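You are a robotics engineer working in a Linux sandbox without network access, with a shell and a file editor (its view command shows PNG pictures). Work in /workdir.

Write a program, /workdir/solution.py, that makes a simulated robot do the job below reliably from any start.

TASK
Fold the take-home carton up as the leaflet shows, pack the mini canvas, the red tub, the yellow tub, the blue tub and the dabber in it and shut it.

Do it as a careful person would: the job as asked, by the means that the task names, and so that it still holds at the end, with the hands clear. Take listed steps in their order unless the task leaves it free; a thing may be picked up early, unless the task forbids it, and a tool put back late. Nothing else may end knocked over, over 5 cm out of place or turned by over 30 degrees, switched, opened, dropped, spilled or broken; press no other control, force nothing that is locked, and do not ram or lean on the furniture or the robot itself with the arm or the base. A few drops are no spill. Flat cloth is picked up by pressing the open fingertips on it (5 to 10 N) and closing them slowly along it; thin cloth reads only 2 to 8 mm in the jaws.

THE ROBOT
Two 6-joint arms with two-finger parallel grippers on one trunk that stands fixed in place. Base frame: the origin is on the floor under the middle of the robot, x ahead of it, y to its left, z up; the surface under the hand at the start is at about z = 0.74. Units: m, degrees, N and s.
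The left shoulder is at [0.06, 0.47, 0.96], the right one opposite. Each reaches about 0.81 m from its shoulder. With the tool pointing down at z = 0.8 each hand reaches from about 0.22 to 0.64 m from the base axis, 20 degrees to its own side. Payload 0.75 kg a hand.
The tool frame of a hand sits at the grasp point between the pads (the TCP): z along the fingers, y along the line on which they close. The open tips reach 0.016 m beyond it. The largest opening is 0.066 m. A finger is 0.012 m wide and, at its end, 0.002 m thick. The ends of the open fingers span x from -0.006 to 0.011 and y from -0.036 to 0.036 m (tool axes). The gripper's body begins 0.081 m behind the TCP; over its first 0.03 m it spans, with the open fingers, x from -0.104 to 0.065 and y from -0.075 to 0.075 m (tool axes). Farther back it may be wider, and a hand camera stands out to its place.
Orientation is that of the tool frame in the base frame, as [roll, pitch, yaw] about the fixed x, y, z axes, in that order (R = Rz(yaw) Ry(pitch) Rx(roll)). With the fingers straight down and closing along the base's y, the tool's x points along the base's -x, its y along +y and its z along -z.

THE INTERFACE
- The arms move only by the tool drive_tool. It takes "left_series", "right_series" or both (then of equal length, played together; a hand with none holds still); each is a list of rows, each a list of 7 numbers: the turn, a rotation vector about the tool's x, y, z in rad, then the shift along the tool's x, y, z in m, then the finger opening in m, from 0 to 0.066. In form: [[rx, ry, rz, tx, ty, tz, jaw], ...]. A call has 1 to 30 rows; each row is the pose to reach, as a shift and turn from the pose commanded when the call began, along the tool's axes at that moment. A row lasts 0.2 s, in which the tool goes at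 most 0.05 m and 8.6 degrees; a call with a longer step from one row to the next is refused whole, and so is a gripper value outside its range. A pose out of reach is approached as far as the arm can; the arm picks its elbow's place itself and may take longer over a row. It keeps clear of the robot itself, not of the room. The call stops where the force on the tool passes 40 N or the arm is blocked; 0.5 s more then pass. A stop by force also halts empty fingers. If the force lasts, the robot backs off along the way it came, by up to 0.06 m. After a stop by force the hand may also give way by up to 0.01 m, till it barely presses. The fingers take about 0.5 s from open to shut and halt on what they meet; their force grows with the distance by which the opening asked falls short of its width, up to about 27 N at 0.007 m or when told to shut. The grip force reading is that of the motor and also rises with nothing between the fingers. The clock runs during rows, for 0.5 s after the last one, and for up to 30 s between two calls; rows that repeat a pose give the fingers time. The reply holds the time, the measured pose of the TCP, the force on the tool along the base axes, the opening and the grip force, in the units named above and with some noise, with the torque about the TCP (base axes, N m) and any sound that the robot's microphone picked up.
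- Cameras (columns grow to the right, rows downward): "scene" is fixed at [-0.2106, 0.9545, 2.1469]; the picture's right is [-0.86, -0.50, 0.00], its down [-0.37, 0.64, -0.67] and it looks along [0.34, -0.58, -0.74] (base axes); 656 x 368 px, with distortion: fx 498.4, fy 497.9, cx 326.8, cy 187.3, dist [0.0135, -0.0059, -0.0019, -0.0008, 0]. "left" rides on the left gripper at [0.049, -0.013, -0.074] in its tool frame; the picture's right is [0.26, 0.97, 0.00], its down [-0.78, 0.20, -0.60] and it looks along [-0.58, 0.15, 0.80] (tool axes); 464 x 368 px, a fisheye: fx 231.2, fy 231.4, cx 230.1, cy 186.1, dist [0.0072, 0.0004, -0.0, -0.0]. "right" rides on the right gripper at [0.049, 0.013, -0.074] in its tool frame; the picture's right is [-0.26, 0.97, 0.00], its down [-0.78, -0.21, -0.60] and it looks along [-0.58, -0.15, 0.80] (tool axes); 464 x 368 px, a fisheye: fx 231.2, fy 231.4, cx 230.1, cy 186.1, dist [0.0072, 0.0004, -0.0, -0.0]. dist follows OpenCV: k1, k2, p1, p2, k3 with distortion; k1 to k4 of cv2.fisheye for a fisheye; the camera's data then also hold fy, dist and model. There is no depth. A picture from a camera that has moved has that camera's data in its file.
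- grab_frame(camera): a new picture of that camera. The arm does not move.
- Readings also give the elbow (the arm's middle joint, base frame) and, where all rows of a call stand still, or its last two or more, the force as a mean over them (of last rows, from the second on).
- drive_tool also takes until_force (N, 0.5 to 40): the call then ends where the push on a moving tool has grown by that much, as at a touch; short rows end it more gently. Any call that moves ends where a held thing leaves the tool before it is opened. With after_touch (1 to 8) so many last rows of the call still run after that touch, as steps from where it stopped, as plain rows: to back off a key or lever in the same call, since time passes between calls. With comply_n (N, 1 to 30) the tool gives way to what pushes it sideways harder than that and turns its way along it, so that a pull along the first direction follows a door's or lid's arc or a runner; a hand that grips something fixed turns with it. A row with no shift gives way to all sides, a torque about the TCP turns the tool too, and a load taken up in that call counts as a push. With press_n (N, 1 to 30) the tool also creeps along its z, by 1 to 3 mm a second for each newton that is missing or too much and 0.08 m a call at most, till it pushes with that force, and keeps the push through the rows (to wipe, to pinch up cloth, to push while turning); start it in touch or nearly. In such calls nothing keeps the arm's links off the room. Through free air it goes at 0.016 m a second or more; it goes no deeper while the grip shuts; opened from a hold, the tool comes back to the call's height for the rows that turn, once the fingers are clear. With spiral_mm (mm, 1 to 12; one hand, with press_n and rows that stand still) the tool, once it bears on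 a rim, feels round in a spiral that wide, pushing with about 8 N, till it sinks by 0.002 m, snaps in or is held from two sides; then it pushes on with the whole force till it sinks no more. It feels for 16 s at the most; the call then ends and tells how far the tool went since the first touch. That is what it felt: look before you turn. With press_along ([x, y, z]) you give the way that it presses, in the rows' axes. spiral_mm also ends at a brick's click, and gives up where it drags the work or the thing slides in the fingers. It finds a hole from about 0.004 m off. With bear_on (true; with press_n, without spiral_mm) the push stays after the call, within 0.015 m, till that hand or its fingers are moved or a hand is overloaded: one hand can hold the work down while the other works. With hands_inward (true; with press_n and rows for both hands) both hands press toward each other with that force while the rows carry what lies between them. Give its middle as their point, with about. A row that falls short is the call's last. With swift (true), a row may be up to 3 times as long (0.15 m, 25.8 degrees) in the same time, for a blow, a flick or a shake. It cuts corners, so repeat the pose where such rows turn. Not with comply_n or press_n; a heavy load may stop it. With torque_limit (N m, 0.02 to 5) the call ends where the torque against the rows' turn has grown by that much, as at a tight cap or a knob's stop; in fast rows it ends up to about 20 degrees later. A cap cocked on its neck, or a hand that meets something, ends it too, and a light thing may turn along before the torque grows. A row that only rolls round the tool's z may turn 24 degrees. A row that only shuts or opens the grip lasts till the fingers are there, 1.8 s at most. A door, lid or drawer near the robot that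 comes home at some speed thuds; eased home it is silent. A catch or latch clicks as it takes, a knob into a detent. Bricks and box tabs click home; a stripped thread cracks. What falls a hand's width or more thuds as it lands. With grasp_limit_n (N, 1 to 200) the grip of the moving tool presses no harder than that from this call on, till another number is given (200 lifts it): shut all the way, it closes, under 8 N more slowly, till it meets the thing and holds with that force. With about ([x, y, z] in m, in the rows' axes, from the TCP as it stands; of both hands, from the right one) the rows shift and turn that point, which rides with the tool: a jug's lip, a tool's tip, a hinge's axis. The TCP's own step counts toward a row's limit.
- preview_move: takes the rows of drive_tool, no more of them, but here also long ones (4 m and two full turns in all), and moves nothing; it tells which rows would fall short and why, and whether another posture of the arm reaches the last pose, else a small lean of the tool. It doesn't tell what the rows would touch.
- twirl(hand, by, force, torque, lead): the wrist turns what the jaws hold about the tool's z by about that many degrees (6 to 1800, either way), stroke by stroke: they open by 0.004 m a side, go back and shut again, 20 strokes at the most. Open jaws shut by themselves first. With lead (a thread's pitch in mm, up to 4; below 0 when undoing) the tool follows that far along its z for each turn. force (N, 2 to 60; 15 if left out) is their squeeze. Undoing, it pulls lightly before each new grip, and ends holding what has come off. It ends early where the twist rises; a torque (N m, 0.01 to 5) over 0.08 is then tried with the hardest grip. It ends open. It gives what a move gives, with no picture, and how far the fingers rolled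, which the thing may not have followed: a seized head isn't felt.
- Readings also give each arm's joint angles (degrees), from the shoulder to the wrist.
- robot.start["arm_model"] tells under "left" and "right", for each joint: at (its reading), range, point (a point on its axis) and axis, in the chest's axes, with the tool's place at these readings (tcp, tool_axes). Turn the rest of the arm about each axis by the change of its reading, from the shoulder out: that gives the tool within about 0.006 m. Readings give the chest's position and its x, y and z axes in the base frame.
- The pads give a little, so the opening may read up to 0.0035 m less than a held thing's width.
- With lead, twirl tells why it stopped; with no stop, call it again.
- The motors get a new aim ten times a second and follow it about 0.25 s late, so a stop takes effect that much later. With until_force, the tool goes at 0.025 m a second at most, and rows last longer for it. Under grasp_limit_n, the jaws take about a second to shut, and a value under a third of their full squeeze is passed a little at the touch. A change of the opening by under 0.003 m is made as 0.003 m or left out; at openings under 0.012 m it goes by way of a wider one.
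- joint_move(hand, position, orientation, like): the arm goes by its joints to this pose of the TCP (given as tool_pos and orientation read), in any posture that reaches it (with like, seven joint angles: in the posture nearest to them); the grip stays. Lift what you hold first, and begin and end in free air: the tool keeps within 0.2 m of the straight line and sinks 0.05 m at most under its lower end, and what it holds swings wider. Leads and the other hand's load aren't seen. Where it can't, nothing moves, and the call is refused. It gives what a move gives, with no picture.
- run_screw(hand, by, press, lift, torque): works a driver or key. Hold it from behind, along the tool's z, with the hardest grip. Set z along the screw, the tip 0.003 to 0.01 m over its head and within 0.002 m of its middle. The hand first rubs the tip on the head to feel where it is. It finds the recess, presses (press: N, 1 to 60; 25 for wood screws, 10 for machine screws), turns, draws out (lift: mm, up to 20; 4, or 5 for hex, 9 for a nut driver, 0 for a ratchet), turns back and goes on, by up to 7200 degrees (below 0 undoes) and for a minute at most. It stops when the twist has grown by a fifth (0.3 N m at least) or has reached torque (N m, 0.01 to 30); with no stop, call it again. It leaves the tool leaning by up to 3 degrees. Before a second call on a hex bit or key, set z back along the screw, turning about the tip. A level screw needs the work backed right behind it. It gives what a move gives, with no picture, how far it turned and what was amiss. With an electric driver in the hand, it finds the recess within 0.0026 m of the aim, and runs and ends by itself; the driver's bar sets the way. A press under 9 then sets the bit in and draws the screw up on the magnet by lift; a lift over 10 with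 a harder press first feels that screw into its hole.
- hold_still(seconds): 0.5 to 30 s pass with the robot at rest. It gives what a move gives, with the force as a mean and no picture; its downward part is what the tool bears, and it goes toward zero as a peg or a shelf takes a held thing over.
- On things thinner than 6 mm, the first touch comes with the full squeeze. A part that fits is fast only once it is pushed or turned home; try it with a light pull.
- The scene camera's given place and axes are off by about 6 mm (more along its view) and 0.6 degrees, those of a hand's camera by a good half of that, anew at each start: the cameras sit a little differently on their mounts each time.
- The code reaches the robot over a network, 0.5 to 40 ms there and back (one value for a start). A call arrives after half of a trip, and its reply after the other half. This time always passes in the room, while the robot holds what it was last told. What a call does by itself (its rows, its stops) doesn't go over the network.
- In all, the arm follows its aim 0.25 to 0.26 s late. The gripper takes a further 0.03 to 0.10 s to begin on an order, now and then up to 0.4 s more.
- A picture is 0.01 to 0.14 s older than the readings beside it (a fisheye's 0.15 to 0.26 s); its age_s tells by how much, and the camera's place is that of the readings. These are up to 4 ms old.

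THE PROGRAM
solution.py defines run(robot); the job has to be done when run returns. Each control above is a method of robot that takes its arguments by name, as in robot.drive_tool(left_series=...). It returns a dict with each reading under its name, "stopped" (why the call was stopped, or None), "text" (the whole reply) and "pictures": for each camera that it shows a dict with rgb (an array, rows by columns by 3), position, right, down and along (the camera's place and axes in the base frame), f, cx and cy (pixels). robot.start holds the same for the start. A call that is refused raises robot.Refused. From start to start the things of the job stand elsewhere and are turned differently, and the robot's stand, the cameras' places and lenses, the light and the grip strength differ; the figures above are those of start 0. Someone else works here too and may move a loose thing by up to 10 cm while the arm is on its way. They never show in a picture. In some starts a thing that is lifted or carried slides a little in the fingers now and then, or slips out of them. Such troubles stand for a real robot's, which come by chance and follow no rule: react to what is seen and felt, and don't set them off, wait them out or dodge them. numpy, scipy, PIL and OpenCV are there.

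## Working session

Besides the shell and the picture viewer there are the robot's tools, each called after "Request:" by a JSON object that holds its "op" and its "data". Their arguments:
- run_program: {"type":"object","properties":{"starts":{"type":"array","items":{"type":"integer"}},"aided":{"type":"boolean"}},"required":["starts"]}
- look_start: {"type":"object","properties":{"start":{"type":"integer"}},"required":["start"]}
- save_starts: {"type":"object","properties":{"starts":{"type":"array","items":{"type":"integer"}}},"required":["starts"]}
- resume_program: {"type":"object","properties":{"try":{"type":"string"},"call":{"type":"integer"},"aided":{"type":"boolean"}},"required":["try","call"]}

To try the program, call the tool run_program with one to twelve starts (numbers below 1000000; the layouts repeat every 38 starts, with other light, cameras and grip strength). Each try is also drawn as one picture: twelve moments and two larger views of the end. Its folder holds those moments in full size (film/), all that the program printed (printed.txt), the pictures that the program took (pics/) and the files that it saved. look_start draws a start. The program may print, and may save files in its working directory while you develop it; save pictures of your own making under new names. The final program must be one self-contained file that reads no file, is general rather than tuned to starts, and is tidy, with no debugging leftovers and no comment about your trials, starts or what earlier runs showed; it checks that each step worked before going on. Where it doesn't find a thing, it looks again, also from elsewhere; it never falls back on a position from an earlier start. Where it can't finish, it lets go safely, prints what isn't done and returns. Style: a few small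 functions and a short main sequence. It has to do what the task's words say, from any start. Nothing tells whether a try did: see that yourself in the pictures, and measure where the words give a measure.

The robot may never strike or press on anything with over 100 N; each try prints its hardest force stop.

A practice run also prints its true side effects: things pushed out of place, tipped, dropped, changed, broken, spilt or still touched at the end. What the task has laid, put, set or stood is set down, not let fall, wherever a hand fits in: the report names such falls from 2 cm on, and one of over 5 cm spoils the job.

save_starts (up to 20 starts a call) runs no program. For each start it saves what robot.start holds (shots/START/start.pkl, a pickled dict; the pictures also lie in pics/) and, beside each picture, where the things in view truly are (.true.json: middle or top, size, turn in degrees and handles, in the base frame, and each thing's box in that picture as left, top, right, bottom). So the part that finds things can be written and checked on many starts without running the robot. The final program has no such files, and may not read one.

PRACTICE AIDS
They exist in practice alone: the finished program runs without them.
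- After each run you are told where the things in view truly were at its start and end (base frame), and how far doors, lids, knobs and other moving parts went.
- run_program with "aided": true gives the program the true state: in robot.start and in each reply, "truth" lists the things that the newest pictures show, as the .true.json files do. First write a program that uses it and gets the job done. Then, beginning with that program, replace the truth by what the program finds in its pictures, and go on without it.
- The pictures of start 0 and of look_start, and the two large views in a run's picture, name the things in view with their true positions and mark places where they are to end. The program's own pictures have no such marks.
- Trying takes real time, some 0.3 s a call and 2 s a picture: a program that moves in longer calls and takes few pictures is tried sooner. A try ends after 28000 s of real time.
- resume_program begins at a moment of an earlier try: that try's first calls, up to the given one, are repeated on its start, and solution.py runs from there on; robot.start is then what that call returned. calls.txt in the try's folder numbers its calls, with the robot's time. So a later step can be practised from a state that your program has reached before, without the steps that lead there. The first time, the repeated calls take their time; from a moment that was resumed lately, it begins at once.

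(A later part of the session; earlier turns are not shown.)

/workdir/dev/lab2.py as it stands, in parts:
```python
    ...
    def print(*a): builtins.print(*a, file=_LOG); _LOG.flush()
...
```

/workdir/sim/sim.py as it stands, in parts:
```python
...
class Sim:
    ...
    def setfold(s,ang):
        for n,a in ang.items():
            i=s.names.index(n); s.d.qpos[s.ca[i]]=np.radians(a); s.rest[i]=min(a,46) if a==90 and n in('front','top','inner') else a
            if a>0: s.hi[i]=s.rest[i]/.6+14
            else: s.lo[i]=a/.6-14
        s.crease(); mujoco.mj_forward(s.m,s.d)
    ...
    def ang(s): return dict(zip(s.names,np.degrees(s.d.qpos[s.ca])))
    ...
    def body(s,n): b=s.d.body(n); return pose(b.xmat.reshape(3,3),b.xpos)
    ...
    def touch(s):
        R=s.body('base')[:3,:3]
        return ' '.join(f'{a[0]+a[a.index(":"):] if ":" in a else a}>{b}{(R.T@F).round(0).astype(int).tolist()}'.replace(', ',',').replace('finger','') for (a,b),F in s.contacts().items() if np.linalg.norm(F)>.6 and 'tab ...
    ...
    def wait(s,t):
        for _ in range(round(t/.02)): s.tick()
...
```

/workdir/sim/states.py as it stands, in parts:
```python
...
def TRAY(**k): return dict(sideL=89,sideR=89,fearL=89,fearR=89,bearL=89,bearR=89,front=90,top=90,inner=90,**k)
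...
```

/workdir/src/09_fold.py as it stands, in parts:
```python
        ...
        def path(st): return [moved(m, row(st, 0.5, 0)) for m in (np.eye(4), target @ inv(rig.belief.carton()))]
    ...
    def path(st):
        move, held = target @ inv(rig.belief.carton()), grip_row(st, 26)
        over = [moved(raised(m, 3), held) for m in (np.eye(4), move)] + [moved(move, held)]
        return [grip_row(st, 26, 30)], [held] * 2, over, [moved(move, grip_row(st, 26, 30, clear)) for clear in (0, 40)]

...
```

```bash
cd /workdir; sed -n 1,200p sim/sim.py 2>/dev/null | cut -c1-240 | head -150; cat sim/go.py | cut -c1-220
```

```text
"""Local stand-in for the robot and the carton (development only)."""
import mujoco, numpy as np, cv2, copy, pickle
from scipy.spatial.transform import Rotation as Rot, Slerp
import types
K=types.ModuleType('K')
for f in ('core0','cam0','model0','kin0'): exec(open('/workdir/dev/'+f+'.py').read(),K.__dict__)
pose,inv,apply,rot,HANDS=K.pose,K.inv,K.apply,K.rot,K.HANDS
S=lambda a:' '.join('%.6g'%x for x in np.ravel(a))
def quat(R): return Rot.from_matrix(R).as_quat()[[3,0,1,2]]
NAME={'sideL':'left side','sideR':'right side','fearL':'left front ear','fearR':'right front ear','bearL':'left back ear','bearR':'right back ear','front':'front wall','top':'wall top','inner':'inner wall','back':'back wall','lid':'lid','fl
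LEN={'side':187,'fear':43,'bear':43,'fron':187,'top':180,'inne':180,'back':184,'lid':173,'flap':163,'wing':171}
DEF=dict(mu_f=.9,mu_t=.45,mu_c=.5,M0=.15,ear=1,limit=172,neg=-100,lid_latch=0,setk=.52,kp=[58,175,150,60,37,10.4],fr=[.2,2.6,1.3,.6,.25,.13],sag=.76,off=0.,edge=.28,C=(.40,-.08,0.),seed=0,items=None,boards=None)
LIM=np.array([[-175,175],[-104,70],[2,178],[-175,175],[-105,126],[-175,175]])
def xml(P):
    A=[];B=[];act=[];eq=[];ex=[]
    for s,n in((1,'p'),(-1,'m')):
        v=[(x,s*y,z) for z,xs,ys in((16,(-1.2,8.6),(0,2.2)),(-60,(-27.5,24.5),(7,33))) for x in xs for y in ys]
        A.append(f'<mesh name="f{n}" vertex="{S(np.array(v)/1000)}"/>')
    for h in HANDS:
        ct,ca=(2,1|4|8) if h=='left' else (4,1|2|8)
        def g(name,body,rgb='.25 .25 .28',mu=.5): return f'<geom name="{h}:{name}" {body} contype="{ct}" conaffinity="{ca}" rgba="{rgb} 1" priority="2" friction="{mu} .002 .0001" mass="0"/>'
        def box(name,x,y,z,rgb='.3 .3 .33'):
            b=np.array([x,y,z])/1000; return g(name,f'type="box" pos="{S(b.mean(1))}" size="{S(abs(b[:,1]-b[:,0])/2)}"',rgb)
        I=lambda m,p='0 0 0',i=1e-3:f'<inertial pos="{p}" mass="{m}" diaginertia="{i} {i} {i}"/>'
        def J(i,ax): return f'<joint name="{h}{i}" axis="{ax}" damping="{P["kp"][i]*.1}" armature="{[.1,.395,.383,.14,.02,.01][i]}" frictionloss="{P["fr"][i]}" solreffriction=".004 1" solimpfriction=".99 .999 .001"/>'
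        col='.45 .2 .2' if h=='right' else '.2 .25 .5'
        fing=''.join(f'<body name="{h}f{n}" gravcomp="1">{I(.05,i=1e-5)}<joint name="{h}f{n}" type="slide" axis="0 {s} 0" range="-.0005 .0331" armature=".2" damping="150"/>{g("finger"+n,f"""type="mesh" mesh="f{n}" """,col,P["mu_f"])}{box("r
        B.append(f'''<body pos="{S(K.SHOULDER[h])}" gravcomp="1">{I(.5)}{J(0,"0 0 1")}
<body gravcomp="1">{I(.8,".02 0 .2",.007)}{J(1,"0 1 0")}{g("upper",'type="capsule" size=".028" fromto="0 0 0 0 0 .3"')}
<body pos=".06 0 .3" gravcomp="1">{I(.3,".1 0 0")}{J(2,"0 1 0")}{g("fore",'type="capsule" size=".028" fromto="0 0 0 .3 0 0"')}
<body pos=".2 0 0" gravcomp="1">{I(.4,".05 0 0")}{J(3,"1 0 0")}
<body pos=".1 0 0" gravcomp="1">{I(.12,".04 0 0",1e-4)}{J(4,"0 1 0")}
<body gravcomp="1">{I(.6,".1 0 0")}{J(5,"1 0 0")}
<body name="{h}" pos="{K.HAND} 0 0" quat="{S(quat(K.TOOL))}">
{box("rail",(-20,20),(-75,75),(-103,-81))}{box("motor",(-35,15),(-16,16),(-140,-95))}{box("housing",(-104,-45),(-28,28),(-142,-98))}{box("fisheye",(20,65),(-28,28),(-99,-76),".1 .4 .1")}
{g("wrist",'type="capsule" size=".03" fromto="0 0 -.14 0 0 -.2"')}{fing}</body></body></body></body></body></body></body>''')
        act+= [f'<position joint="{h}{i}" kp="{P["kp"][i]}"/>' for i in range(6)]+[f'<position joint="{h}fp" kp="15400" forcelimited="true" forcerange="-54 54"/>']
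        eq.append(f'<joint joint1="{h}fp" joint2="{h}fm" solref=".004 1" solimp=".999 .9999 .001"/>')
    def panel(n):
        par,hp,ax,o=K.PANELS[n]
        box=lambda a,b,c,d:np.array([(a,c),(b,c),(b,d),(a,d)])/1000
        if n=='inner': polys=[np.array([(-89.7,-151.5),(89.7,-151.5),(86.6,-196.1),(-86.6,-196.1)])/1000]+[box(-67,-35,-200.9,-190),box(35,67,-200.9,-190)]
        elif n=='base': polys=[box(-91.5,91.5,-87.3,96.5),box(-91.5,91.5,-96.5,-92.1),box(-32,32,-92.1,-87.3),box(-91.5,-69.5,-92.1,-87.3),box(69.5,91.5,-92.1,-87.3)]
        else: polys=[o]
        t=f'<body name="{n}" '+(f'pos="{P["C"][0]} {P["C"][1]} .74" quat="{S(quat(rot([0,0,1],P["C"][2])))}"><freejoint name="base"/>' if par is None else
           f'><joint name="{n}" pos="{S(hp)}" axis="{S(ax)}" range="{P["neg"]} {100 if n in("top","inner") and P.get("stiff_top") else P["limit"]}" armature="3e-5" damping=".004" stiffness="1" frictionloss="{.012*LEN[n[:4]]/187}" solreflimi
        for k,o in enumerate(polys):
            A.append(f'<mesh name="{n}{k}" vertex="{S([(x,y,z) for x,y in o for z in (0,K.CARD)])}"/>')
            shape=f'type="box" pos="{S(o.mean(0))} {K.CARD/2}" size="{S(np.ptp(o,axis=0)/2)} {K.CARD/2}"' if n=='base' or n=='inner' and k else f'type="mesh" mesh="{n}{k}"'
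            t+=f'<geom name="{n}{"."*k}" {shape} density="170" contype="1" conaffinity="15" rgba=".95 .93 .88 1" friction="{P["mu_c"]} .002 .0001"/>'
        return t+''.join(panel(c) for c,p in K.PANELS.items() if p[0]==n)+'</body>'
    B.append(panel('base')); A.append(f'<mesh name="tub" vertex="{S([(.018*np.cos(a),.018*np.sin(a),z) for a in np.arange(24)*np.pi/12 for z in (-.01,.01)])}"/>')
    for a,b in(('front','inner'),('base','top')): ex.append(f'<exclude body1="{a}" body2="{b}"/>')
    for name,(x,y,yaw) in (P['items'] or {}).items():
        sh='type="mesh" mesh="tub"' if 'tub' in name else 'type="box" size=".035 .025 .008"' if 'canvas' in name else 'type="box" size=".045 .0085 .0085"'
        parts={'red tub':[(sh,'.8 .15 .12')],'yellow tub':[(sh,'.9 .8 .1')],'blue tub':[(sh,'.1 .25 .8')],
               'mini canvas':[('type="box" size=".035 .011 .008" pos="0 .014 0"','.6 .8 .95'),('type="box" size=".035 .014 .008" pos="0 -.011 0"','.4 .7 .25')],
               'dabber':[('type="box" size=".035 .0085 .0085" pos="-.01 0 0"','.75 .6 .38'),('type="box" size=".01 .0085 .0085" pos=".035 0 0"','.25 .27 .25')]}[name]
        B.append(f'<body name="{name}" pos="{x} {y} .7565" quat="{S(quat(rot([0,0,1],yaw)))}"><joint type="free" armature="1e-5" damping="1e-4"/>'+''.join(f'<geom name="{name}{"."*k}" {g} mass=".015" contype="1" conaffinity="15" rgba="{c} 1
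    W=''.join(f'<geom name="board{k}" type="box" size=".045 .12 .003" pos="{x} {y} .743" quat="{S(quat(rot([0,0,1],yaw)))}" contype="8" conaffinity="7" rgba=".5 .42 .28 1"/>' for k,(x,y,yaw) in enumerate(P['boards'] or []))
    return f'''<mujoco><option timestep=".002" cone="elliptic" impratio="10" integrator="implicitfast" noslip_iterations="0"><flag multiccd="enable"/></option>
<default><geom solref=".008 1" solimp=".995 .999 .0005" condim="3"/></default><asset>{"".join(A)}</asset><worldbody>
<geom name="table" type="box" pos="{P["edge"]+.5} 0 .72" size=".5 .8 .02" contype="8" conaffinity="7" priority="1" friction="{P["mu_t"]} .002 .0001" rgba=".55 .62 .58 1"/>
<geom name="platform" type="box" pos="0 0 .79" size=".18 .6 .04" contype="8" conaffinity="7" rgba=".35 .35 .35 1"/>{W}
{"".join(B)}</worldbody><contact>{"".join(ex)}</contact><equality>{"".join(eq)}</equality><actuator>{"".join(act)}</actuator></mujoco>'''
class Refused(Exception): pass
class Sim:
    Refused=Refused; is_sim=True
    def __init__(s,**kw):
        s.P=P={**DEF,**kw}; s.m=m=mujoco.MjModel.from_xml_string(xml(P)); s.d=d=mujoco.MjData(m)
        s.rng=np.random.default_rng(P['seed'])
        s.off={h:s.rng.normal(size=6)*[.35,.35,.5,1.2,1.2,1.2]*P['off'] for h in HANDS}
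        s.qa={h:m.joint(h+'0').qposadr[0] for h in HANDS}; s.va={h:m.joint(h+'0').dofadr[0] for h in HANDS}; s.ua={'left':0,'right':7}
        s.names=[n for n in K.PANELS if n!='base']; s.ca=np.array([m.joint(n).qposadr[0] for n in s.names]); s.cj=np.array([m.joint(n).id for n in s.names])
        s.My=np.array([P['M0']*LEN[n[:4]]/187*(P['ear'] if 'ear' in n else 1) for n in s.names])
        s.hi=np.full(14,14.); s.lo=np.full(14,-14.); s.rest=np.zeros(14); s.latched=False
        s.cmd={};s.q={};s.jaw={};s.limit={h:27. for h in HANDS}
        for h,p in(('left',[.33,.11,.98]),('right',[.40,-.23,.98])): s.place(h,pose(K.down(),p),.066)
        s.queue=[]; s.hits={}; s.frames=[]; s.watch=None; s.peak=0
        s.crease(); mujoco.mj_forward(m,d); s.wait(.1); s.start=s.reply(None)
    def place(s,h,T,jaw):
        q=K.solve(h,T)[0]; s.cmd[h]=T; s.q[h]=q; s.jaw[h]=jaw; a=s.qa[h]
        s.d.qpos[a:a+6]=s.mj(h,q); s.d.qpos[a+6:a+8]=jaw/2; s.d.ctrl[s.ua[h]:s.ua[h]+7]=[*s.mj(h,q),jaw/2]; s.queue=[]
    def setfold(s,ang):
        for n,a in ang.items():
            i=s.names.index(n); s.d.qpos[s.ca[i]]=np.radians(a); s.rest[i]=min(a,46) if a==90 and n in('front','top','inner') else a
            if a>0: s.hi[i]=s.rest[i]/.6+14
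            else: s.lo[i]=a/.6-14
        s.crease(); mujoco.mj_forward(s.m,s.d)
    def mj(s,h,q): return np.radians(q+s.off[h]-[0,0,90,0,0,0])
    def joints(s,h): return np.degrees(s.d.qpos[s.qa[h]:s.qa[h]+6])-s.off[h]+[0,0,90,0,0,0]
    def ang(s): return dict(zip(s.names,np.degrees(s.d.qpos[s.ca])))
    def crease(s):
        th=np.degrees(s.d.qpos[s.ca]); s.hi=np.maximum(s.hi,th); s.lo=np.minimum(s.lo,th)
        up=.6*(th-14); dn=.6*(th+14)
        s.rest=np.where(th>s.rest,np.maximum(s.rest,np.where(th>14,up,th-14)),np.minimum(s.rest,np.where(th<-14,dn,th+28-14*(th<0))))
        span=np.where(th>s.rest,np.maximum(14,np.maximum(th-s.rest,np.where(s.rest>0,s.rest/.6+14-s.rest,14))),np.maximum(14,np.maximum(s.rest-th,np.where(s.rest<0,-s.rest/.6+14+s.rest,28))))
        stiff=s.My/np.radians(span); rest=s.rest.copy()
        i=[s.names.index(n) for n in('front','top','inner')]
        if not s.latched and abs(th[i[0]]-90)<6 and abs(th[i].sum()-270)<3 and th[i[0]]+th[i[1]]>170: s.latched=True; s.click=True
        if s.latched: rest[i]=90; stiff[i]=[10,3,3]
        s.m.jnt_stiffness[s.cj]=stiff; s.m.qpos_spring[s.ca]=np.radians(rest)
    def body(s,n): b=s.d.body(n); return pose(b.xmat.reshape(3,3),b.xpos)
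    def wrench(s,h):
        q=s.joints(h); T,P,A=K.chain(h,q); J=np.vstack([np.cross(A,T[:3,3]-P).T,A.T]); u=s.ua[h]
        tau=s.d.actuator_force[u:u+6]+s.d.qfrc_applied[s.va[h]:s.va[h]+6]*.5-np.array(s.P['kp'])*.1*s.d.qvel[s.va[h]:s.va[h]+6]
        W=np.diag([1,1,1,.02,.02,.02]); Jt=J.T@W
        return -W@np.linalg.solve(Jt.T@Jt+2e-3*np.eye(6),Jt.T@tau)
    def contacts(s):
        out={}; f=np.zeros(6)
        for i,c in enumerate(s.d.contact):
            mujoco.mj_contactForce(s.m,s.d,i,f); a,b=s.m.geom(c.geom1).name.rstrip('.'),s.m.geom(c.geom2).name.rstrip('.')
            F=c.frame.reshape(3,3).T@f[:3]
            if ':' in b and ':' not in a: a,b,F=b,a,-F
            out[a,b]=out.get((a,b),0)+F
        return out
    def touch(s):
        R=s.body('base')[:3,:3]
        return ' '.join(f'{a[0]+a[a.index(":"):] if ":" in a else a}>{b}{(R.T@F).round(0).astype(int).tolist()}'.replace(', ',',').replace('finger','') for (a,b),F in s.contacts().items() if np.linalg.norm(F)>.6 and 'table' not in (a,b) or 
    def tick(s):
        """0.02 s"""
        s.queue.append({h:np.r_[s.mj(h,s.q[h]),s.jaw[h]/2-(.004 if s.jaw[h]<=0 else 0)] for h in HANDS})
        if len(s.queue)>7:
            c=s.queue.pop(0)
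            for h in HANDS:
                u=s.ua[h]; s.d.ctrl[u:u+7]=c[h]; s.m.actuator_forcerange[u+6]=[-2*s.limit[h]-.1,54]
                s.d.qfrc_applied[s.va[h]+1]=s.P['sag']
        for k in range(2): s.crease(); mujoco.mj_step(s.m,s.d,5)
        s.n=getattr(s,'n',0)+1
        if s.n%5==0:
            for (a,b),F in s.contacts().items():
                if ':' in a and ('finger' not in a or ':' in b or b=='platform'): s.hits[a,b]=max(s.hits.get((a,b),0),round(float(np.linalg.norm(F)),1))
            if s.watch: s.watch(s)
    def wait(s,t):
        for _ in range(round(t/.02)): s.tick()
    def truth(s):
        C=s.body('base'); out=[dict(name='take-home carton',centre=apply(C,[0,0,.0014]).round(3).tolist(),yaw=round(float(np.degrees(np.arctan2(C[1,0],C[0,0])))),tilt=round(float(np.degrees(np.arccos(min(1,C[2,2]))))))]
        out+=[dict(name=n,centre=s.body(n)[:3,3].round(3).tolist(),yaw=round(float(np.degrees(np.arctan2(*s.body(n)[1::-1,0]))))) for n in s.P['items'] or {}]
        return out+[dict(name='take-home carton '+NAME[n],now=round(float(a),1)) for n,a in s.ang().items()]
    def reply(s,stopped,text=''):
        r=dict(stopped=stopped,text=text,clock=round(s.d.time,2),pictures={},truth=s.truth())
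        if getattr(s,'click',False): r['text']+='\nheard: click, click'; s.click=False
        for h in HANDS:
            q=s.joints(h); T=K.chain(h,q)[0]; w=s.wrench(h); a=s.qa[h]; qq=q*([-1,1,1,-1,1,-1] if h=='left' else 1)
            r.update({h+'_tool_pos':T[:3,3].round(4).tolist(),h+'_orientation':Rot.from_matrix(T[:3,:3]).as_euler('xyz',degrees=True).round(1).tolist(),h+'_wrist_force':w[:3].round(1).tolist(),h+'_ft_torque':w[3:].round(2).tolist(),
              h+'_finger_gap':round(max(0,s.d.qpos[a+6]+s.d.qpos[a+7]),4),h+'_grasp_force':round(max(0,-s.d.actuator_force[s.ua[h]+6]/2),1),h+'_joint angles':np.insert(qq,2,0).round(1).tolist()})
        return r
    def ik(s,h,T):
        q,L=K.solve(h,T,s.q[h]); bad=(q<LIM[:,0])|(q>LIM[:,1])
        if L>.604: return None,'too far'
"""python3 sim/go.py file.py ['kw=..'] : runs main() of dev/file in the local model"""
import sys,glob,time as _t; sys.path.insert(0,'/workdir/sim')
from sim import *
from states import *
PARTS=('geo1','cam0','model0','kin0','track0','rig2')
def load(files,**kw):
    ns={}; fold=kw.pop('fold',None); opts=kw.pop('opts',{}); resume=kw.pop('resume',None)
    s=Sim(**kw)
    if fold: s.setfold(fold); s.wait(.1)
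    s.start=s.reply(None); s.start['pictures']={h:s.picture(h) for h in HANDS}; ns['SIM']=s; ns['OPT']=opts
    for fn in [*sorted(glob.glob('/workdir/src/[01]*.py')),*('/workdir/dev/'+f.replace('.py','')+'.py' for f in ['lab2',*files] if f!='-')]:
        exec(compile(open(fn).read(),fn,'exec'),ns)
    if resume:
        st,d=pickle.load(open(f'/workdir/scratch/marks/{resume}.pkl','rb')); s.restore(st); ns['RESUME']=(int(resume.lstrip('abcdefghijklmnopqrstuvwxyz_')),d)
    class T:
        sleep=staticmethod(s.wait)
    ns['time']=T
    return s,ns
if __name__=='__main__':
    kw=eval('dict(%s)'%(sys.argv[2] if len(sys.argv)>2 else '')); cols=kw.pop('cols',4); t=_t.time()
    s,ns=load(sys.argv[1].split(','),**kw); ns['run'](s)
    if s.frames: s.sheet(cols)
    print('wall',round(_t.time()-t,1),'peak',round(s.peak))
```

```bash
cd /workdir; tail -60 runs/038_start7/log.txt | cut -c1-250; ls -d runs/03[0-7]*
```

```text
 #877 down | l [-37 49 11] e[5 -2 6] F[-3 4 7] gap 34.7/15 | | [0.412, -0.076, 0.741] 1.0 0
 sighted yellow tub 0.49 [ 0.3607 -0.0271  0.7428] 0 true [0.373, -0.021, 0.753] 30.0
  -> 880 t=1164 [ 0.397 -0.079] 1
DONE yellow tub 1164
== mark 880 blue tub
ACT blue tub pick 8.4
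 pick blue tub left lean -15 take 14.1 put 9.9
 sighted blue tub 0.55 [0.4335 0.476  0.746 ] 0 true [0.441, 0.49, 0.756] -163.0
 sighted blue tub 0.57 [0.4355 0.478  0.746 ] 0 true [0.441, 0.49, 0.756] -163.0
 #888 grip | l [48 556 10] e[2 1 1] F[-2 0 5] gap 34.3/12 | | [0.412, -0.076, 0.741] 1.0 0
  -> 889 t=1177 [ 0.397 -0.079] 1
== mark 889 blue tub
ACT blue tub place 4
 see 892 rl 0.79 0.85x51 0.79x201 mm+15
 #895 down | l [21 52 5] e[-2 1 1] F[3 -3 7] gap 34.3/12 | | [0.412, -0.076, 0.741] 1.0 0
 sighted blue tub 0.52 [ 0.4155 -0.0233  0.7428] 0 true [0.43, -0.019, 0.753] 168.0
  -> 898 t=1187 [ 0.397 -0.079] 1
DONE blue tub 1187
== mark 898 dabber
ACT dabber pick 13.8
 pick dabber right lean 0 take 14.8 put 13.8
 sighted dabber 0.56 [ 0.501 -0.385  0.746] 150 true [0.518, -0.379, 0.754] 151.0
 sighted dabber 0.54 [ 0.503 -0.386  0.746] 150 true [0.518, -0.379, 0.754] 151.0
 #906 grip | r [105 -308  9] e[3 -0 1] F[-4 -1 3] gap 16.3/12 | | [0.412, -0.077, 0.741] 1.0 0
  -> 907 t=1199 [ 0.397 -0.079] 1
== mark 907 dabber
ACT dabber place 4
 see 910 lr 0.84 0.00x0 0.84x117 mm+15
 #913 down | r [47 -27  4] e[-1 -1 0] F[5 4 9] gap 16.5/12 | | [0.412, -0.077, 0.741] 1.0 0
 sighted dabber 0.44 [ 0.4441 -0.1075  0.7428] -90 true [0.458, -0.105, 0.751] -91.0
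  -> 916 t=1209 [ 0.397 -0.079] 1
DONE dabber 1209
== mark 916 lid
ACT lid shut 14.3
 stances front r along 0 lean 0 tilt 0 side -1 score 14.3; back l along 0 lean 0 tilt 0 side 1 score 14.4;
 see 919 rl 0.79 0.84x180 0.79x428 flap+4 mm+15
 #924 shut | l [-1 249 147] e[-1 1 2] F[-1 0 -5] gap 0.0/24 | hold 15 | | [0.412, -0.075, 0.741] 1.0 0
 #925 shut | l [-0 134 196] e[-0 1 -2] F[-7 5 1] gap 0.0/24 | hold 15 | lid=11 | [0.412, -0.075, 0.741] 1.0 0
 #926 shut | l [-3 84 129] e[-3 -1 -3] F[-7 7 2] gap 0.0/24 | hold 15 | back=88 lid=13 | [0.412, -0.075, 0.741] 1.0 0
 #927 shut | l [2 54 105] e[1 2 -1] F[-7 9 4] gap 0.0/24 | hold 15 | back=91 lid=38 | [0.412, -0.075, 0.741] 1.0 0
 #928 shut | l [1 69 74] e[1 -9 19] F[-8 8 20] gap 56.8/0 | hold 16 | lid=50 | [0.412, -0.075, 0.741] 1.0 0
 #929 shut | l [1 68 70] e[1 -8 18] F[-9 10 22] gap 52.4/0 | hold 15 | lid=55 bearL=99 bearR=99 | [0.412, -0.075, 0.741] 1.0 0
 see 931 r 0.83 0.83x78 flap+7 bearL-10 bearR-10 mm+15
 see 933 r 0.71 0.71x96 back-5 lid+18 flap+8 bearL-10 bearR-10 mm+15
== mark 933 over
 #935 first | r [-3 -108  85] e[-3 1 -0] F[7 3 -4] gap 0.0/24 | hold 26 | lid=62 | [0.413, -0.076, 0.741] 1.0 0
 #936 tuck | r [-14 -67 77] e[-14 12 -1] F[-7 -4 3] gap 0.0/24 | hold 12 | lid=51 | [0.413, -0.077, 0.741] 1.0 0
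 #937 tuck | r [-12 -73 51] e[-12 13  1] F[2 1 3] gap 0.0/24 | hold 13 | | [0.413, -0.077, 0.741] 1.0 0
 #938 in | r [-9 -83 46] e[-8 3 -4] F[-0 -3 0] gap 0.0/24 | hold 28 | back=88 lid=74 flap=2 bearR=97 | [0.414, -0.078, 0.741] 2.0 0
 #939 press | r [-6 -110  70] e[-6 -1 -1] F[7 3 -5] gap 0.0/24 | hold 27 | back=87 lid=77 flap=13 bearL=96 | [0.414, -0.078, 0.741] 1.0 0
 #940 press | r [0 -85 93] e[0 -10 -4] F[-7 -8 2] gap 0.0/24 | hold 30 | lid=91 flap=-68 bearL=89 bearR=89 | [0.418, -0.077, 0.755] 3.0 8
 #941 press | r [-5 -84 46] e[-5 -9 -5] F[-1 -6 13] gap 0.0/24 | hold 24 | flap=-84 | [0.417, -0.076, 0.741] 2.0 0
 #942 press | r [-5 -84 46] e[-5 -9 -5] F[0 -7 23] gap 0.0/24 | hold 23 | top=89 inner=90 | [0.417, -0.076, 0.741] 2.0 0
 #944 left off | l [-0 116 120] e[-1  6 -12] F[9 -10 -2] gap 55.8/0 | | [0.416, -0.074, 0.741] 2.0 0
 see 948 lr 0.83 0.62x26 0.83x150 back+16 lid+11 flap+100 wingR-9 mm+17
WRONG 948 {'flap': 100}
  -> 948 t=1249 [ 0.4   -0.075] 1 back=74(58) lid=69(58) flap=-44(-44) bearL=89(89) bearR=90(nan) wingR=90(99)
DONE lid 1249
FINISHED
== mark 948 end
runs/030_start11
runs/030_start15
runs/030_start18
runs/030_start8
runs/031_start1
runs/031_start10
runs/031_start15
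runs/031_start18
runs/031_start8
runs/032_start1
runs/032_start10
runs/032_start11
runs/032_start14
runs/032_start15
runs/032_start18
runs/032_start8
runs/032_start9
runs/033_start8
runs/034_start8
runs/035_start8
runs/036_start8
runs/037_start8
```

```bash
cd /workdir; cat dev/t_shut.py | cut -c1-220; cat runs/034*/log.txt | cut -c1-260 | head -70
```

```text
def main(g):
    setup(g); g.locked = TRAY; step = STEPS[-1]; g.tried.clear()
    for k in range(OPT.get('n', 2)):
        attempt(g, step); print('RESULT', {n: round(SIM.ang()[n]) for n in ('back', 'lid', 'flap', 'wingL', 'wingR')}, round(closed(g, 'lid')))
        if closed(g, 'lid') > 84: break
 stance sideR right along -55.98 lean 0 tilt 0 side -1 score 14.8 comfort 21 room 32
 stance sideR left along 93.3 lean -42 tilt -15 side 1 score -4.9 comfort 5 room 2 [43, 43, 43, 44, 45, 48] [4, 3, 2, 8, 13, 23] [43, 39, 31, 18, 13, 13] [-33, 57, 64, -53, 57, 81] [-38, 65, 46, -48, 60, 69]
 stance sideR right along -55.98 lean 0 tilt 0 side 1 score 13.4 comfort 22 room 34
 stance sideR left along 93.3 lean -30 tilt 0 side 1 score 2.1 comfort 10 room 26
 stance sideR right along -55.98 lean 0 tilt 0 side 1 score 13.4 comfort 22 room 34
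 see right hold 0.41 err [-1.5  2.9 -2.3] [ 0.1 -6.7  1.9]
  bears 7.0 reads [-8. -5. 24.]
 see left ear 0.79 err [ 1.  -3.4 -4.6] [-5.4 -4.5 -2. ]
#459 bearR t=507.4 | l [75 67 25] e[-3 -1 0] F[-10 10  3] gap 35.2/0 | hold 30 | bearR=134 | [0.39, -0.083, 0.741] 1.0 0
#461 pinch t=508.6 | l [87 59 23] e[-3 1 -2] F[-6 5 3] gap 11.0/0 | hold 25 | bearR=171 | [0.389, -0.083, 0.741] 1.0 0
#463 pinch t=509.6 | l [88 59 23] e[-2 1 -2] F[-9 8 3] gap 7.0/23 | hold 25 | | [0.389, -0.083, 0.741] 1.0 0
#465 back t=511.1 | l [79 111 62] e[-4 3 -3] F[1 0 -4] gap 52.0/0 | hold 26 | bearR=91 | [0.389, -0.083, 0.741] 1.0 0
 see left eared 0.78 err [ 1.1 -3.4 -4.6] [-5.2 -3.8 -1.4]
#466 eared t=511.1 | l [79 112 63] e[-4 3 -3] F[1 0 -4] gap 52.0/0 | | [0.389, -0.083, 0.741] 1.0 0
== mark 467 bearR
 stance sideL right along -55.98 lean 0 tilt 0 side -1 score 14.7 comfort 17 room 34
 stance sideL left along 93.3 lean 18 tilt -15 side -1 score 5.2 comfort 9 room 16
 stance sideL right along -74.64 lean -15 tilt 0 side -1 score 12.6 comfort 14 room 34
 see right hold 0.43 err [-1.2  3.5 -1.7] [ 0.1 -4.   1. ]
  bears 4.0 reads [-6. -7. 25.]
 see left ear 0.81 err [ 0.7 -2.5 -5.4] [-5.6 -6.9  1. ]
#476 bearL t=522.0 | l [-80 69 19] e[-4 -2 -0] F[-2 10 2] gap 38.0/0 | hold 27 | bearL=140 | [0.382, -0.101, 0.741] 2.0 0
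#478 pinch t=523.0 | l [-87 61 21] e[3 3 -2] F[-3 10 2] gap 18.5/0 | hold 27 | bearL=167 | [0.382, -0.101, 0.741] 2.0 0
#480 pinch t=524.0 | l [-88 60 21] e[2 3 -2] F[-1 6 4] gap 12.0/13 | hold 28 | bearL=172 | [0.382, -0.101, 0.742] 2.0 0
#482 back t=525.6 | l [-82 115 59] e[0 4 1] F[4 -9 -4] gap 51.0/0 | hold 25 | bearL=92 | [0.382, -0.101, 0.741] 2.0 0
 see left eared 0.82 err [ 0.6 -2.6 -5.3] [-5.9 -6.9  1.4]
#483 eared t=525.6 | l [-82 115 59] e[0 4 1] F[4 -9 -4] gap 51.0/0 | | [0.382, -0.101, 0.741] 2.0 0
== mark 484 bearL
 stance sideL right along -30 lean -30 tilt 0 side -1 score 7.2 comfort 19 room 17
 stance wingL left along 190 lean 15 tilt 0 side -1 score 12.9 comfort 15 room 38
 stance sideL right along -30 lean -30 tilt 0 side -1 score 7.2 comfort 19 room 17
 see right hold 0.84 err [ 0.2  3.4 -0.5] [ 0.1 -1.1  0.7]
  bears 7.7 reads [-10.  -8.  22.]
 see left lid 0.81 err [ 0.2 -2.3 -5.3] [-4.3 -5.8 -0. ]
#493 grip t=537.0 | l [-89 188 20] e[-1 3 -2] F[-1 1 4] gap 2.0/19 | hold 25 | wingL=84 | [0.385, -0.097, 0.741] 2.0 0
#495 lid t=540.2 | l [-90 166 61] e[-1 -2 4] F[5 -11 -4] gap 2.5/10 | hold 24 | back=26 lid=4 | [0.386, -0.097, 0.741] 2.0 0
#497 t=542.0 | l [-99 148 105] e[-5 0 3] F[-0 1 -3] gap 30.5/0 | hold 24 | back=10 lid=-2 | [0.386, -0.097, 0.741] 2.0 0
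 see left lifted 0.88 err [-0.1 -1.8 -5. ] [-2.9 -5.7  0.3]
#498 lifted t=542.0 | l [-98 148 105] e[-5 0 3] F[-0 1 -3] gap 30.5/0 | | [0.386, -0.097, 0.741] 2.0 0
 stance back left along 0 lean 0 tilt 0 side 1 score 11.2 comfort 23 room 24
 see left back 0.79 err [ 1.1 -3.2 -5.1] [-5.6 -3.1 -4. ]
#504 raise t=549.1 | l [-9 194 187] e[-3 3 -2] F[-8 5 -1] gap 0.0/26 | hold 22 | lid=11 | [0.389, -0.099, 0.741] 1.0 0
#506 raise t=551.3 | l [-2 112 69] e[3 -0 -2] F[1 0 3] gap 0.0/26 | hold 21 | back=77 lid=5 | [0.389, -0.098, 0.741] 1.0 0
#508 raise t=552.5 | l [-5 97 48] e[1 -3 12] F[-12 19 17] gap 0.0/26 | hold 19 | back=91 lid=0 bearL=106 bearR=106 | [0.389, -0.099, 0.741] 0.0 0
#510 t=556.1 | l [-19 331 207] e[-5 2 4] F[0 0 -6] gap 0.0/26 | hold 23 | bearL=92 bearR=91 | [0.389, -0.099, 0.741] 0.0 0
 see left raised 0.34 err [ 1.6 -3.2 -4.6] [-3.  -0.8 -3.3]
#511 raised t=556.1 | l [-19 331 207] e[-5 2 4] F[0 0 -6] gap 0.0/26 | | [0.389, -0.099, 0.741] 0.0 0
== mark 512 back
 stance front right along 0 lean 0 tilt 0 side -1 score 13.7 comfort 24 room 55
 stance back left along 0 lean 0 tilt 0 side 1 score 12.4 comfort 22 room 26
 see right stop 0.21 err [ 2.   2.6 -0.2] [2.7 3.  5.5]
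 see left back 0.06 err [ 1.1 -3.3 -5. ] [-5.5 -3.  -4.1]
 see right shut 0.64 err [ 2.3  2.4 -0.5] [3.3 3.6 5.8]
#524 shut t=569.4 | l [-3 250 145] e[-3 1 0] F[-2 0 -6] gap 0.0/26 | hold 4 | back=46 | [0.389, -0.096, 0.741] 1.0 0
 see right shut 0.74 err [ 2.3  2.5 -0.5] [3.9 3.8 5.3]
#526 shut t=571.3 | l [-3 135 195] e[-0 0 -3] F[-7 6 1] gap 0.0/25 | hold 5 | back=76 lid=5 | [0.39, -0.096, 0.742] 0.0 0
 see right shut 0.67 err [ 2.2  2.4 -0.6] [4.  3.9 5. ]
#528 shut t=573.1 | l [-3 85 130] e[-1 -1 -2] F[-7 8 2] gap 0.0/26 | hold 9 | back=90 lid=8 | [0.39, -0.096, 0.742] 0.0 0
 see right shut 0.37 err [ 2.2  2.5 -0.6] [4.  3.9 5. ]
#530 shut t=574.4 | l [4 49 111] e[3 3 -3] F[-5 9 2] gap 0.0/26 | hold 8 | lid=38 | [0.388, -0.096, 0.741] 1.0 0
 see right shut 0.06 err [ 2.2  2.5 -0.6] [4.  3.9 5. ]
#532 shut t=575.9 | l [4 29 87] e[4 3 -1] F[-6 8 3] gap 0.0/26 | hold 7 | lid=62 wingL=88 | [0.389, -0.096, 0.741] 1.0 0
 see right shut 0.05 err [ 2.2  2.5 -0.6] [4.  3.9 5. ]
#534 shut t=577.0 | l [3 25 74] e[3 3 -2] F[-6 8 3] gap 0.0/26 | hold 7 | lid=72 | [0.389, -0.096, 0.741] 1.0 0
 see right lower 0.00 err [ 2.2  2.5 -0.6] [4.  3.9 5. ]
#536 lower t=578.3 | l [3 23 69] e[3 2 -3] F[-7 10 4] gap 0.0/26 | hold 6 | lid=76 | [0.389, -0.096, 0.741] 1.0 0
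== mark 536 over
 see right tuck 0.05 err [ 2.   2.6 -0.4] [3.3 3.4 4.7]
#538 tuck t=580.2 | r [-2 -86 70] e[-0 0 -1] F[-5 -4 3] gap 0.0/8 | hold 10 | flap=102 | [0.389, -0.096, 0.741] 1.0 0
 see right tuck 0.08 err [ 2.1  2.6 -0.5] [3.5 3.6 4.7]
```

```bash
cd /workdir; cat runs/034*/log.txt | cut -c1-200 | sed -n 70,100p; for r in 035 036 037; do echo == $r; grep -v "^ see\|^ stance" runs/$r*/log.txt | cut -c1-200 | tail -14; done
```

```text
 see right tuck 0.08 err [ 2.1  2.6 -0.5] [3.5 3.6 4.7]
#540 tuck t=581.5 | r [-2 -86 61] e[-0 1 -2] F[-3 -2 4] gap 0.0/9 | hold 14 | lid=80 flap=107 | [0.389, -0.096, 0.741] 1.0 0
 see right tuck 0.14 err [ 2.1  2.6 -0.5] [3.5 3.5 5. ]
#542 tuck t=582.7 | r [-4 -110  69] e[-2 -1 0] F[6 2 -6] gap 0.0/9 | hold 11 | flap=95 | [0.389, -0.096, 0.741] 1.0 0
#544 press t=584.4 | r [0 -80 94] e[-1 -2 -3] F[-6 -4 1] gap 0.0/9 | hold 12 | lid=92 flap=91 | [0.387, -0.095, 0.741] 1.0 0
#546 press t=585.4 | r [-3 -79 46] e[-3 -2 -6] F[1 -1 6] gap 0.0/9 | hold 11 | | [0.387, -0.096, 0.741] 1.0 0
#548 press t=586.3 | r [-2 -79 45] e[-3 -1 -6] F[-2 -2 15] gap 0.0/8 | hold 10 | | [0.387, -0.096, 0.741] 1.0 0
#550 press t=587.1 | r [-2 -78 45] e[-3 -1 -6] F[-1 -2 22] gap 0.0/9 | hold 10 | | [0.387, -0.096, 0.741] 1.0 0
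== mark 550 pressed
#552 left off t=589.0 | l [2 155 128] e[0 -2 5] F[7 -6 -2] gap 0.0/25 | | [0.387, -0.096, 0.741] 1.0 0
#554 right off t=590.7 | r [-1 -128 114] e[-2 0 2] F[6 3 -4] gap 0.0/9 | back=51 lid=55 bearL=88 bearR=89 | [0.385, -0.098, 0.741] 1.0 0
== mark 554 shut
#559 end t=595.6 | l [-55 430 176] e[-4 1 3] F[5 -3 -0] gap 0.0/26 | | [0.385, -0.098, 0.741] 1.0 0
== mark 559 end
== 035
  bears 12.8 reads [-4. -5. 27.]
over 172.0
rest 93.4
later 93.3
over 172.0
held 5 172.0
rest 102.4
later 102.4
over 172.0
held 25 172.0
rest 103.6
later 103.6
== mark 484 end
== 036
Traceback (most recent call last):
  File "solution.py", line 504, in run
    try: main(g)
         ~~~~^^^
  File "solution.py", line 515, in main
    g.swing(PARK); show('park')
            ^^^^
NameError: name 'PARK' is not defined

== mark 0 end
== 037
joint left t 8.9 read [0.3283 0.3295 0.9236] cmd [0.4985 0.0987 0.9961] dturn [-0.2 -0.6  0.5] q [-27.7  -3.5 121.2  -0.   63.4 -27.7]
joint right t 8.9 read [ 0.3265 -0.3297  0.9275] cmd [ 0.329  -0.3317  0.933 ] dturn [ 0.7 -1.3 -0.2] q [ 27.8  -4.4 121.5   0.1  63.6  27. ]
None | clock: 8.9 / left_tool_pos: [0.3283, 0.3295, 0.9236] / left_orientation: [179.4, -1.0, -179.9] / left_wrist_force: [6.3, -4.2, -1.6] / left_ft_torque: [0.03, 0.13, 0.11] / left_finger_gap: 0.06
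up left t 9.6 read [0.3231 0.332  0.9389] cmd [0.4985 0.0987 0.9961] dturn [-0.5 -1.2  0.5] q [-27.7  -5.4 120.2  -0.   67.1 -27.7]
up right t 9.6 read [ 0.3247 -0.3309  0.9389] cmd [ 0.329  -0.3317  0.933 ] dturn [ 1.2 -2.4 -0.2] q [ 27.7  -5.  119.8   0.   67.1  27. ]
None | clock: 9.6 / left_tool_pos: [0.3231, 0.332, 0.9389] / left_orientation: [179.1, -1.6, -179.9] / left_wrist_force: [-0.3, -0.1, -4.7] / left_ft_torque: [-0.06, -0.05, 0.09] / left_finger_gap: 0.
down left t 10.4 read [0.3288 0.3308 0.9285] cmd [0.4985 0.0987 0.9961] dturn [0.2 0.2 0.5] q [-27.4  -4.5 121.3  -0.   63.5 -27.5]
down right t 10.4 read [ 0.3286 -0.3293  0.93  ] cmd [ 0.329  -0.3317  0.933 ] dturn [ 0.6 -1.1 -0.1] q [ 27.7  -4.4 120.9   0.   63.9  27. ]
None | clock: 10.4 / left_tool_pos: [0.3288, 0.3308, 0.9285] / left_orientation: [179.8, -0.2, -179.9] / left_wrist_force: [0.6, -2.3, 3.0] / left_ft_torque: [0.02, 0.1, 0.11] / left_finger_gap: 0.066
   !! 10 stopped in row 1 (left hand): the force on the tool changed by as much as was asked; the commanded pose now lies on the row's line, as far along as th
touch left t 11.3 read [0.3274 0.3314 0.9285] cmd [0.4985 0.0987 0.9961] dturn [-0.  -0.3  0.5] q [-27.4  -4.4 121.3  -0.   63.9 -27.4]
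touch right t 11.3 read [ 0.329  -0.3289  0.9295] cmd [ 0.329  -0.3317  0.933 ] dturn [ 0.5 -1.1 -0.1] q [ 27.7  -4.3 121.    0.   63.7  27. ]
stopped in row 1 (left hand): the force on the tool changed by as much as was asked; the commanded pose now lies on the row's line, as far along as the tool got | clock: 11.3 / left_tool_pos: [0.3274,
== mark 10 end
```

```bash
cd /workdir; cat sim/states.py sim/batch.py | cut -c1-250; sed -n 150,258p sim/sim.py | cut -c1-200 | grep -n "def \|mass" ; ls runs/034_start8 runs/034_start8/film; ls scratch/*.png | head -80
```

```text
EARS=dict(sideL=75,sideR=75,fearL=98,fearR=98,bearL=98,bearR=98)
EARS2=dict(sideL=66,sideR=66,fearL=85,fearR=85,bearL=85,bearR=85)
def E(S,e=85,**k): return dict(sideL=S,sideR=S,fearL=e,fearR=e,bearL=e,bearR=e,**k)
def TRAY(**k): return dict(sideL=89,sideR=89,fearL=89,fearR=89,bearL=89,bearR=89,front=90,top=90,inner=90,**k)
def PRE(**k): return dict(sideL=88,sideR=89,fearL=85,fearR=86,bearL=85,bearR=85,front=14,**k)
def CAM(S=94,e=-40,**k): return dict(sideL=S,sideR=S,fearL=e,fearR=e,bearL=e,bearR=e,**k)

import json,glob as _g
EDGES=[.258,.205,.255,.35,.254,.307,.278,.25,.268,.264,.257,.257,.23,.257,.21,.268,.307,.275,.275,.268]
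def layout(n):
    import numpy as np
    T={}
    for f in _g.glob(f'/workdir/shots/{n}/pics/*.true.json'): T.update({t['name']:t for t in json.load(open(f))['things']})
    items={k:(*T[k]['centre'][:2],T[k]['yaw']) for k in ('mini canvas','red tub','yellow tub','blue tub','dabber') if k in T}
    c=T['take-home carton']; B=[]
    for names in (('red tub','yellow tub','blue tub'),('mini canvas','dabber')):
        P=np.array([items[k][:2] for k in names if k in items])
        if len(P)>1:
            d=P[-1]-P[0]
            if len(P)==3: d=max((a-b for a in P for b in P),key=np.linalg.norm)
            B.append((*P.mean(0),np.degrees(np.arctan2(d[1],d[0]))-90))
    return dict(C=(*c['centre'][:2],c['yaw']),items=items,boards=B,edge=EDGES[n])
"""python3 sim/batch.py files 'base kw' 'var1' 'var2' ... ; prints lines matching GREP for each"""
import sys,io,os,re,contextlib,time; sys.path.insert(0,'/workdir/sim')
os.environ['OMP_NUM_THREADS']=os.environ['OPENBLAS_NUM_THREADS']='1'
from multiprocessing import Pool
from go import *
import cv2; cv2.setNumThreads(1)
def one(a):
    k,var=a; kw={**eval('dict(%s)'%sys.argv[2]),**eval('dict(%s)'%var)}; kw.pop('cols',0); out=io.StringIO()
    opts=dict(kw.pop('opts',{}),**kw.pop('o',{}),id='abcdefghijklmnopqrstuvwxyz'[k]+'_')
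    with contextlib.redirect_stdout(out):
        s,ns=load(sys.argv[1].split(','),opts=opts,**kw); ns['run'](s)
    open(f'/workdir/scratch/batch{k}.txt','w').write(out.getvalue())
    C=s.body('base'); pat=os.environ.get('GREP','^(UPSET|WRONG|MENDED|GAVEUP|ERROR|FINI)|Error|!!')
    lines=[l[:int(os.environ.get('W',150))] for l in out.getvalue().split('\n') if re.search(pat,l)]
    return f'--{k} {var}: t={s.d.time:.0f} at {C[:2,3].round(3)} {np.degrees(np.arctan2(C[1,0],C[0,0])):.0f} peak {s.peak:.0f} '+' '.join(f'{n}={a:.0f}' for n,a in s.ang().items() if abs(a)>1.5)+''.join('\n   '+l for l in lines)
if __name__=='__main__':
    with Pool(2) as p:
        for r in p.imap(one,list(enumerate(sys.argv[3:]))): print(r,flush=True)
5:    def drive_tool(s,left_series=None,right_series=None,until_force=None,grasp_limit_n=None,swift=False,**kw):
41:    def joint_move(s,hand,position,orientation,like=None):
45:    def hold_still(s,seconds): s.wait(seconds); return s.reply(None)
46:    def picture(s,h):
66:    def grab_frame(s,camera): return dict(s.reply(None),pictures={camera:s.picture(camera)})
67:    def state(s):
70:    def restore(s,st):
72:    def hulls(s):
82:    def cast(s,eye,rays,hide=('platform',)):
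93:    def view(s,az=200,el=30,at=(0,0,30),width=.5,size=(320,240),tag=''):
103:    def sheet(s,cols=4,fn='/workdir/scratch/a.png'):
108:    import time; t=time.time(); s=Sim(); print(time.time()-t, s.m.body_subtreemass[s.m.body('base').id]); t=time.time(); s.wait(2); print(time.time()-t)
runs/034_start8:
calls.txt
film
film.png
log.pkl
log.txt
pics
printed.txt
solution.py
states.pkl

runs/034_start8/film:
00_495s.png
01_495s.png
02_522s.png
03_522s.png
04_551s.png
05_551s.png
06_580s.png
07_580s.png
08_596s.png
09_596s.png
10_596s.png
11_596s.png
scratch/a.png
scratch/b.png
scratch/l.png
scratch/m.png
scratch/r.png
```

```bash
cd /workdir; cat > scratch/hold.py <<'EOF'
import sys; sys.path.insert(0,'/workdir/sim')
from sim import *
from states import *
def test(mu, start=90, **rest):
    s=Sim(mu_c=mu,C=(.5,.3,0))
    s.setfold(TRAY(back=90,lid=start,flap=90,wingL=90,wingR=90))
    for n,r in {**dict(back=48,lid=48,bearL=96,bearR=96),**rest}.items():
        i=s.names.index(n); s.rest[i]=r; s.hi[i]=r/.6+14
    s.wait(3); a=s.ang()
    print(mu,start,rest,'->',{n:round(a[n]) for n in ('back','lid','flap','wingL','wingR','bearL','sideL')}, s.touch())
s=Sim(); print(s.m.body_subtreemass[s.m.body('base').id])
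for mu in (.15,.3,.45):
    test(mu,flap=48)
    test(mu,wingL=48,wingR=48)
    test(mu,wingL=48)
    test(mu,wingL=48,wingR=48,flap=48)
    test(mu,flap=70)
    test(mu,flap=70,wingL=75,wingR=75)
EOF
python3 scratch/hold.py
```

```text
0.06643099060415482
0.15 90 {'flap': 48} -> {'back': 89, 'lid': 90, 'flap': 88, 'wingL': 90, 'wingR': 90, 'bearL': 90, 'sideL': 90} inner>flap[0,3,0] inner>fearL[0,-1,0] inner>fearR[0,-1,0] wingL>bearL[0,2,0] wingR>bearR[0,1,-1]
0.15 90 {'wingL': 48, 'wingR': 48} -> {'back': 90, 'lid': 87, 'flap': 92, 'wingL': 87, 'wingR': 87, 'bearL': 94, 'sideL': 90} top>fearL[0,0,-1] top>fearR[0,0,-1] wingL>sideL[-3,0,0] wingR>sideR[3,0,0]
0.15 90 {'wingL': 48} -> {'back': 47, 'lid': 49, 'flap': 90, 'wingL': 48, 'wingR': 90, 'bearL': 96, 'sideL': 90} 
0.15 90 {'wingL': 48, 'wingR': 48, 'flap': 48} -> {'back': 89, 'lid': 90, 'flap': 88, 'wingL': 87, 'wingR': 87, 'bearL': 90, 'sideL': 90} inner>flap[0,3,0] inner>fearL[0,-1,0] inner>fearR[0,-1,0] lid>bearL[0,0,-1] lid>bearR[0,0,-1] wingL>sideL[-3,0,0] wingL>bearL[0,2,0] wingR>sideR[3,0,0] wingR>bearR[0,2,0]
0.15 90 {'flap': 70} -> {'back': 47, 'lid': 49, 'flap': 70, 'wingL': 90, 'wingR': 90, 'bearL': 96, 'sideL': 90} 
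0.15 90 {'flap': 70, 'wingL': 75, 'wingR': 75} -> {'back': 41, 'lid': 44, 'flap': 72, 'wingL': 78, 'wingR': 78, 'bearL': 94, 'sideL': 90} 
0.3 90 {'flap': 48} -> {'back': 89, 'lid': 90, 'flap': 88, 'wingL': 90, 'wingR': 90, 'bearL': 90, 'sideL': 90} inner>flap[0,3,0] inner>fearL[0,-1,0] inner>fearR[0,-1,0] wingL>bearL[0,2,0] wingR>bearR[0,1,-1]
0.3 90 {'wingL': 48, 'wingR': 48} -> {'back': 90, 'lid': 89, 'flap': 90, 'wingL': 87, 'wingR': 87, 'bearL': 90, 'sideL': 90} lid>bearL[0,0,-1] lid>bearR[0,0,-1] wingL>sideL[-3,0,0] wingR>sideR[3,0,0]
0.3 90 {'wingL': 48} -> {'back': 90, 'lid': 88, 'flap': 91, 'wingL': 87, 'wingR': 90, 'bearL': 90, 'sideL': 90} lid>bearL[0,0,-1] wingL>sideL[-3,0,1]
0.3 90 {'wingL': 48, 'wingR': 48, 'flap': 48} -> {'back': 89, 'lid': 90, 'flap': 88, 'wingL': 87, 'wingR': 87, 'bearL': 90, 'sideL': 90} inner>flap[0,3,0] inner>fearL[0,-1,0] inner>fearR[0,-1,0] lid>bearL[0,0,-1] lid>bearR[0,0,-1] wingL>sideL[-3,0,0] wingL>bearL[0,2,0] wingR>sideR[3,0,0] wingR>bearR[0,2,0]
0.3 90 {'flap': 70} -> {'back': 89, 'lid': 88, 'flap': 91, 'wingL': 90, 'wingR': 90, 'bearL': 93, 'sideL': 90} inner>flap[0,1,0] wingL>bearL[0,1,0] wingR>bearR[0,1,0]
0.3 90 {'flap': 70, 'wingL': 75, 'wingR': 75} -> {'back': 89, 'lid': 89, 'flap': 90, 'wingL': 87, 'wingR': 87, 'bearL': 92, 'sideL': 90} inner>flap[0,1,0] wingL>sideL[-1,0,0] wingL>bearL[0,1,0] wingR>sideR[1,0,0] wingR>bearR[0,1,0]
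0.45 90 {'flap': 48} -> {'back': 89, 'lid': 90, 'flap': 88, 'wingL': 90, 'wingR': 90, 'bearL': 90, 'sideL': 90} inner>flap[0,3,0] inner>fearL[0,-1,0] inner>fearR[0,-1,0] wingL>bearL[0,1,0] wingR>bearR[0,1,-1]
0.45 90 {'wingL': 48, 'wingR': 48} -> {'back': 90, 'lid': 89, 'flap': 90, 'wingL': 87, 'wingR': 87, 'bearL': 90, 'sideL': 90} lid>bearL[0,0,-1] lid>bearR[0,0,-1] wingL>sideL[-3,0,0] wingR>sideR[3,0,0]
0.45 90 {'wingL': 48} -> {'back': 90, 'lid': 89, 'flap': 90, 'wingL': 87, 'wingR': 90, 'bearL': 90, 'sideL': 90} lid>bearL[0,0,-1] wingL>sideL[-3,0,1]
0.45 90 {'wingL': 48, 'wingR': 48, 'flap': 48} -> {'back': 89, 'lid': 90, 'flap': 88, 'wingL': 87, 'wingR': 87, 'bearL': 90, 'sideL': 90} inner>flap[0,3,0] inner>fearL[0,-1,0] inner>fearR[0,-1,0] lid>bearL[0,0,-1] lid>bearR[0,0,-1] wingL>sideL[-3,0,0] wingL>bearL[0,1,0] wingR>sideR[3,0,0] wingR>bearR[0,1,0]
0.45 90 {'flap': 70} -> {'back': 90, 'lid': 89, 'flap': 89, 'wingL': 90, 'wingR': 90, 'bearL': 93, 'sideL': 90} inner>flap[0,1,0] wingL>bearL[0,1,0] wingR>bearR[0,1,0]
0.45 90 {'flap': 70, 'wingL': 75, 'wingR': 75} -> {'back': 89, 'lid': 89, 'flap': 89, 'wingL': 87, 'wingR': 87, 'bearL': 92, 'sideL': 90} inner>flap[0,1,0] wingL>sideL[-1,0,0] wingL>bearL[0,1,0] wingR>sideR[1,0,0] wingR>bearR[0,1,0]
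```

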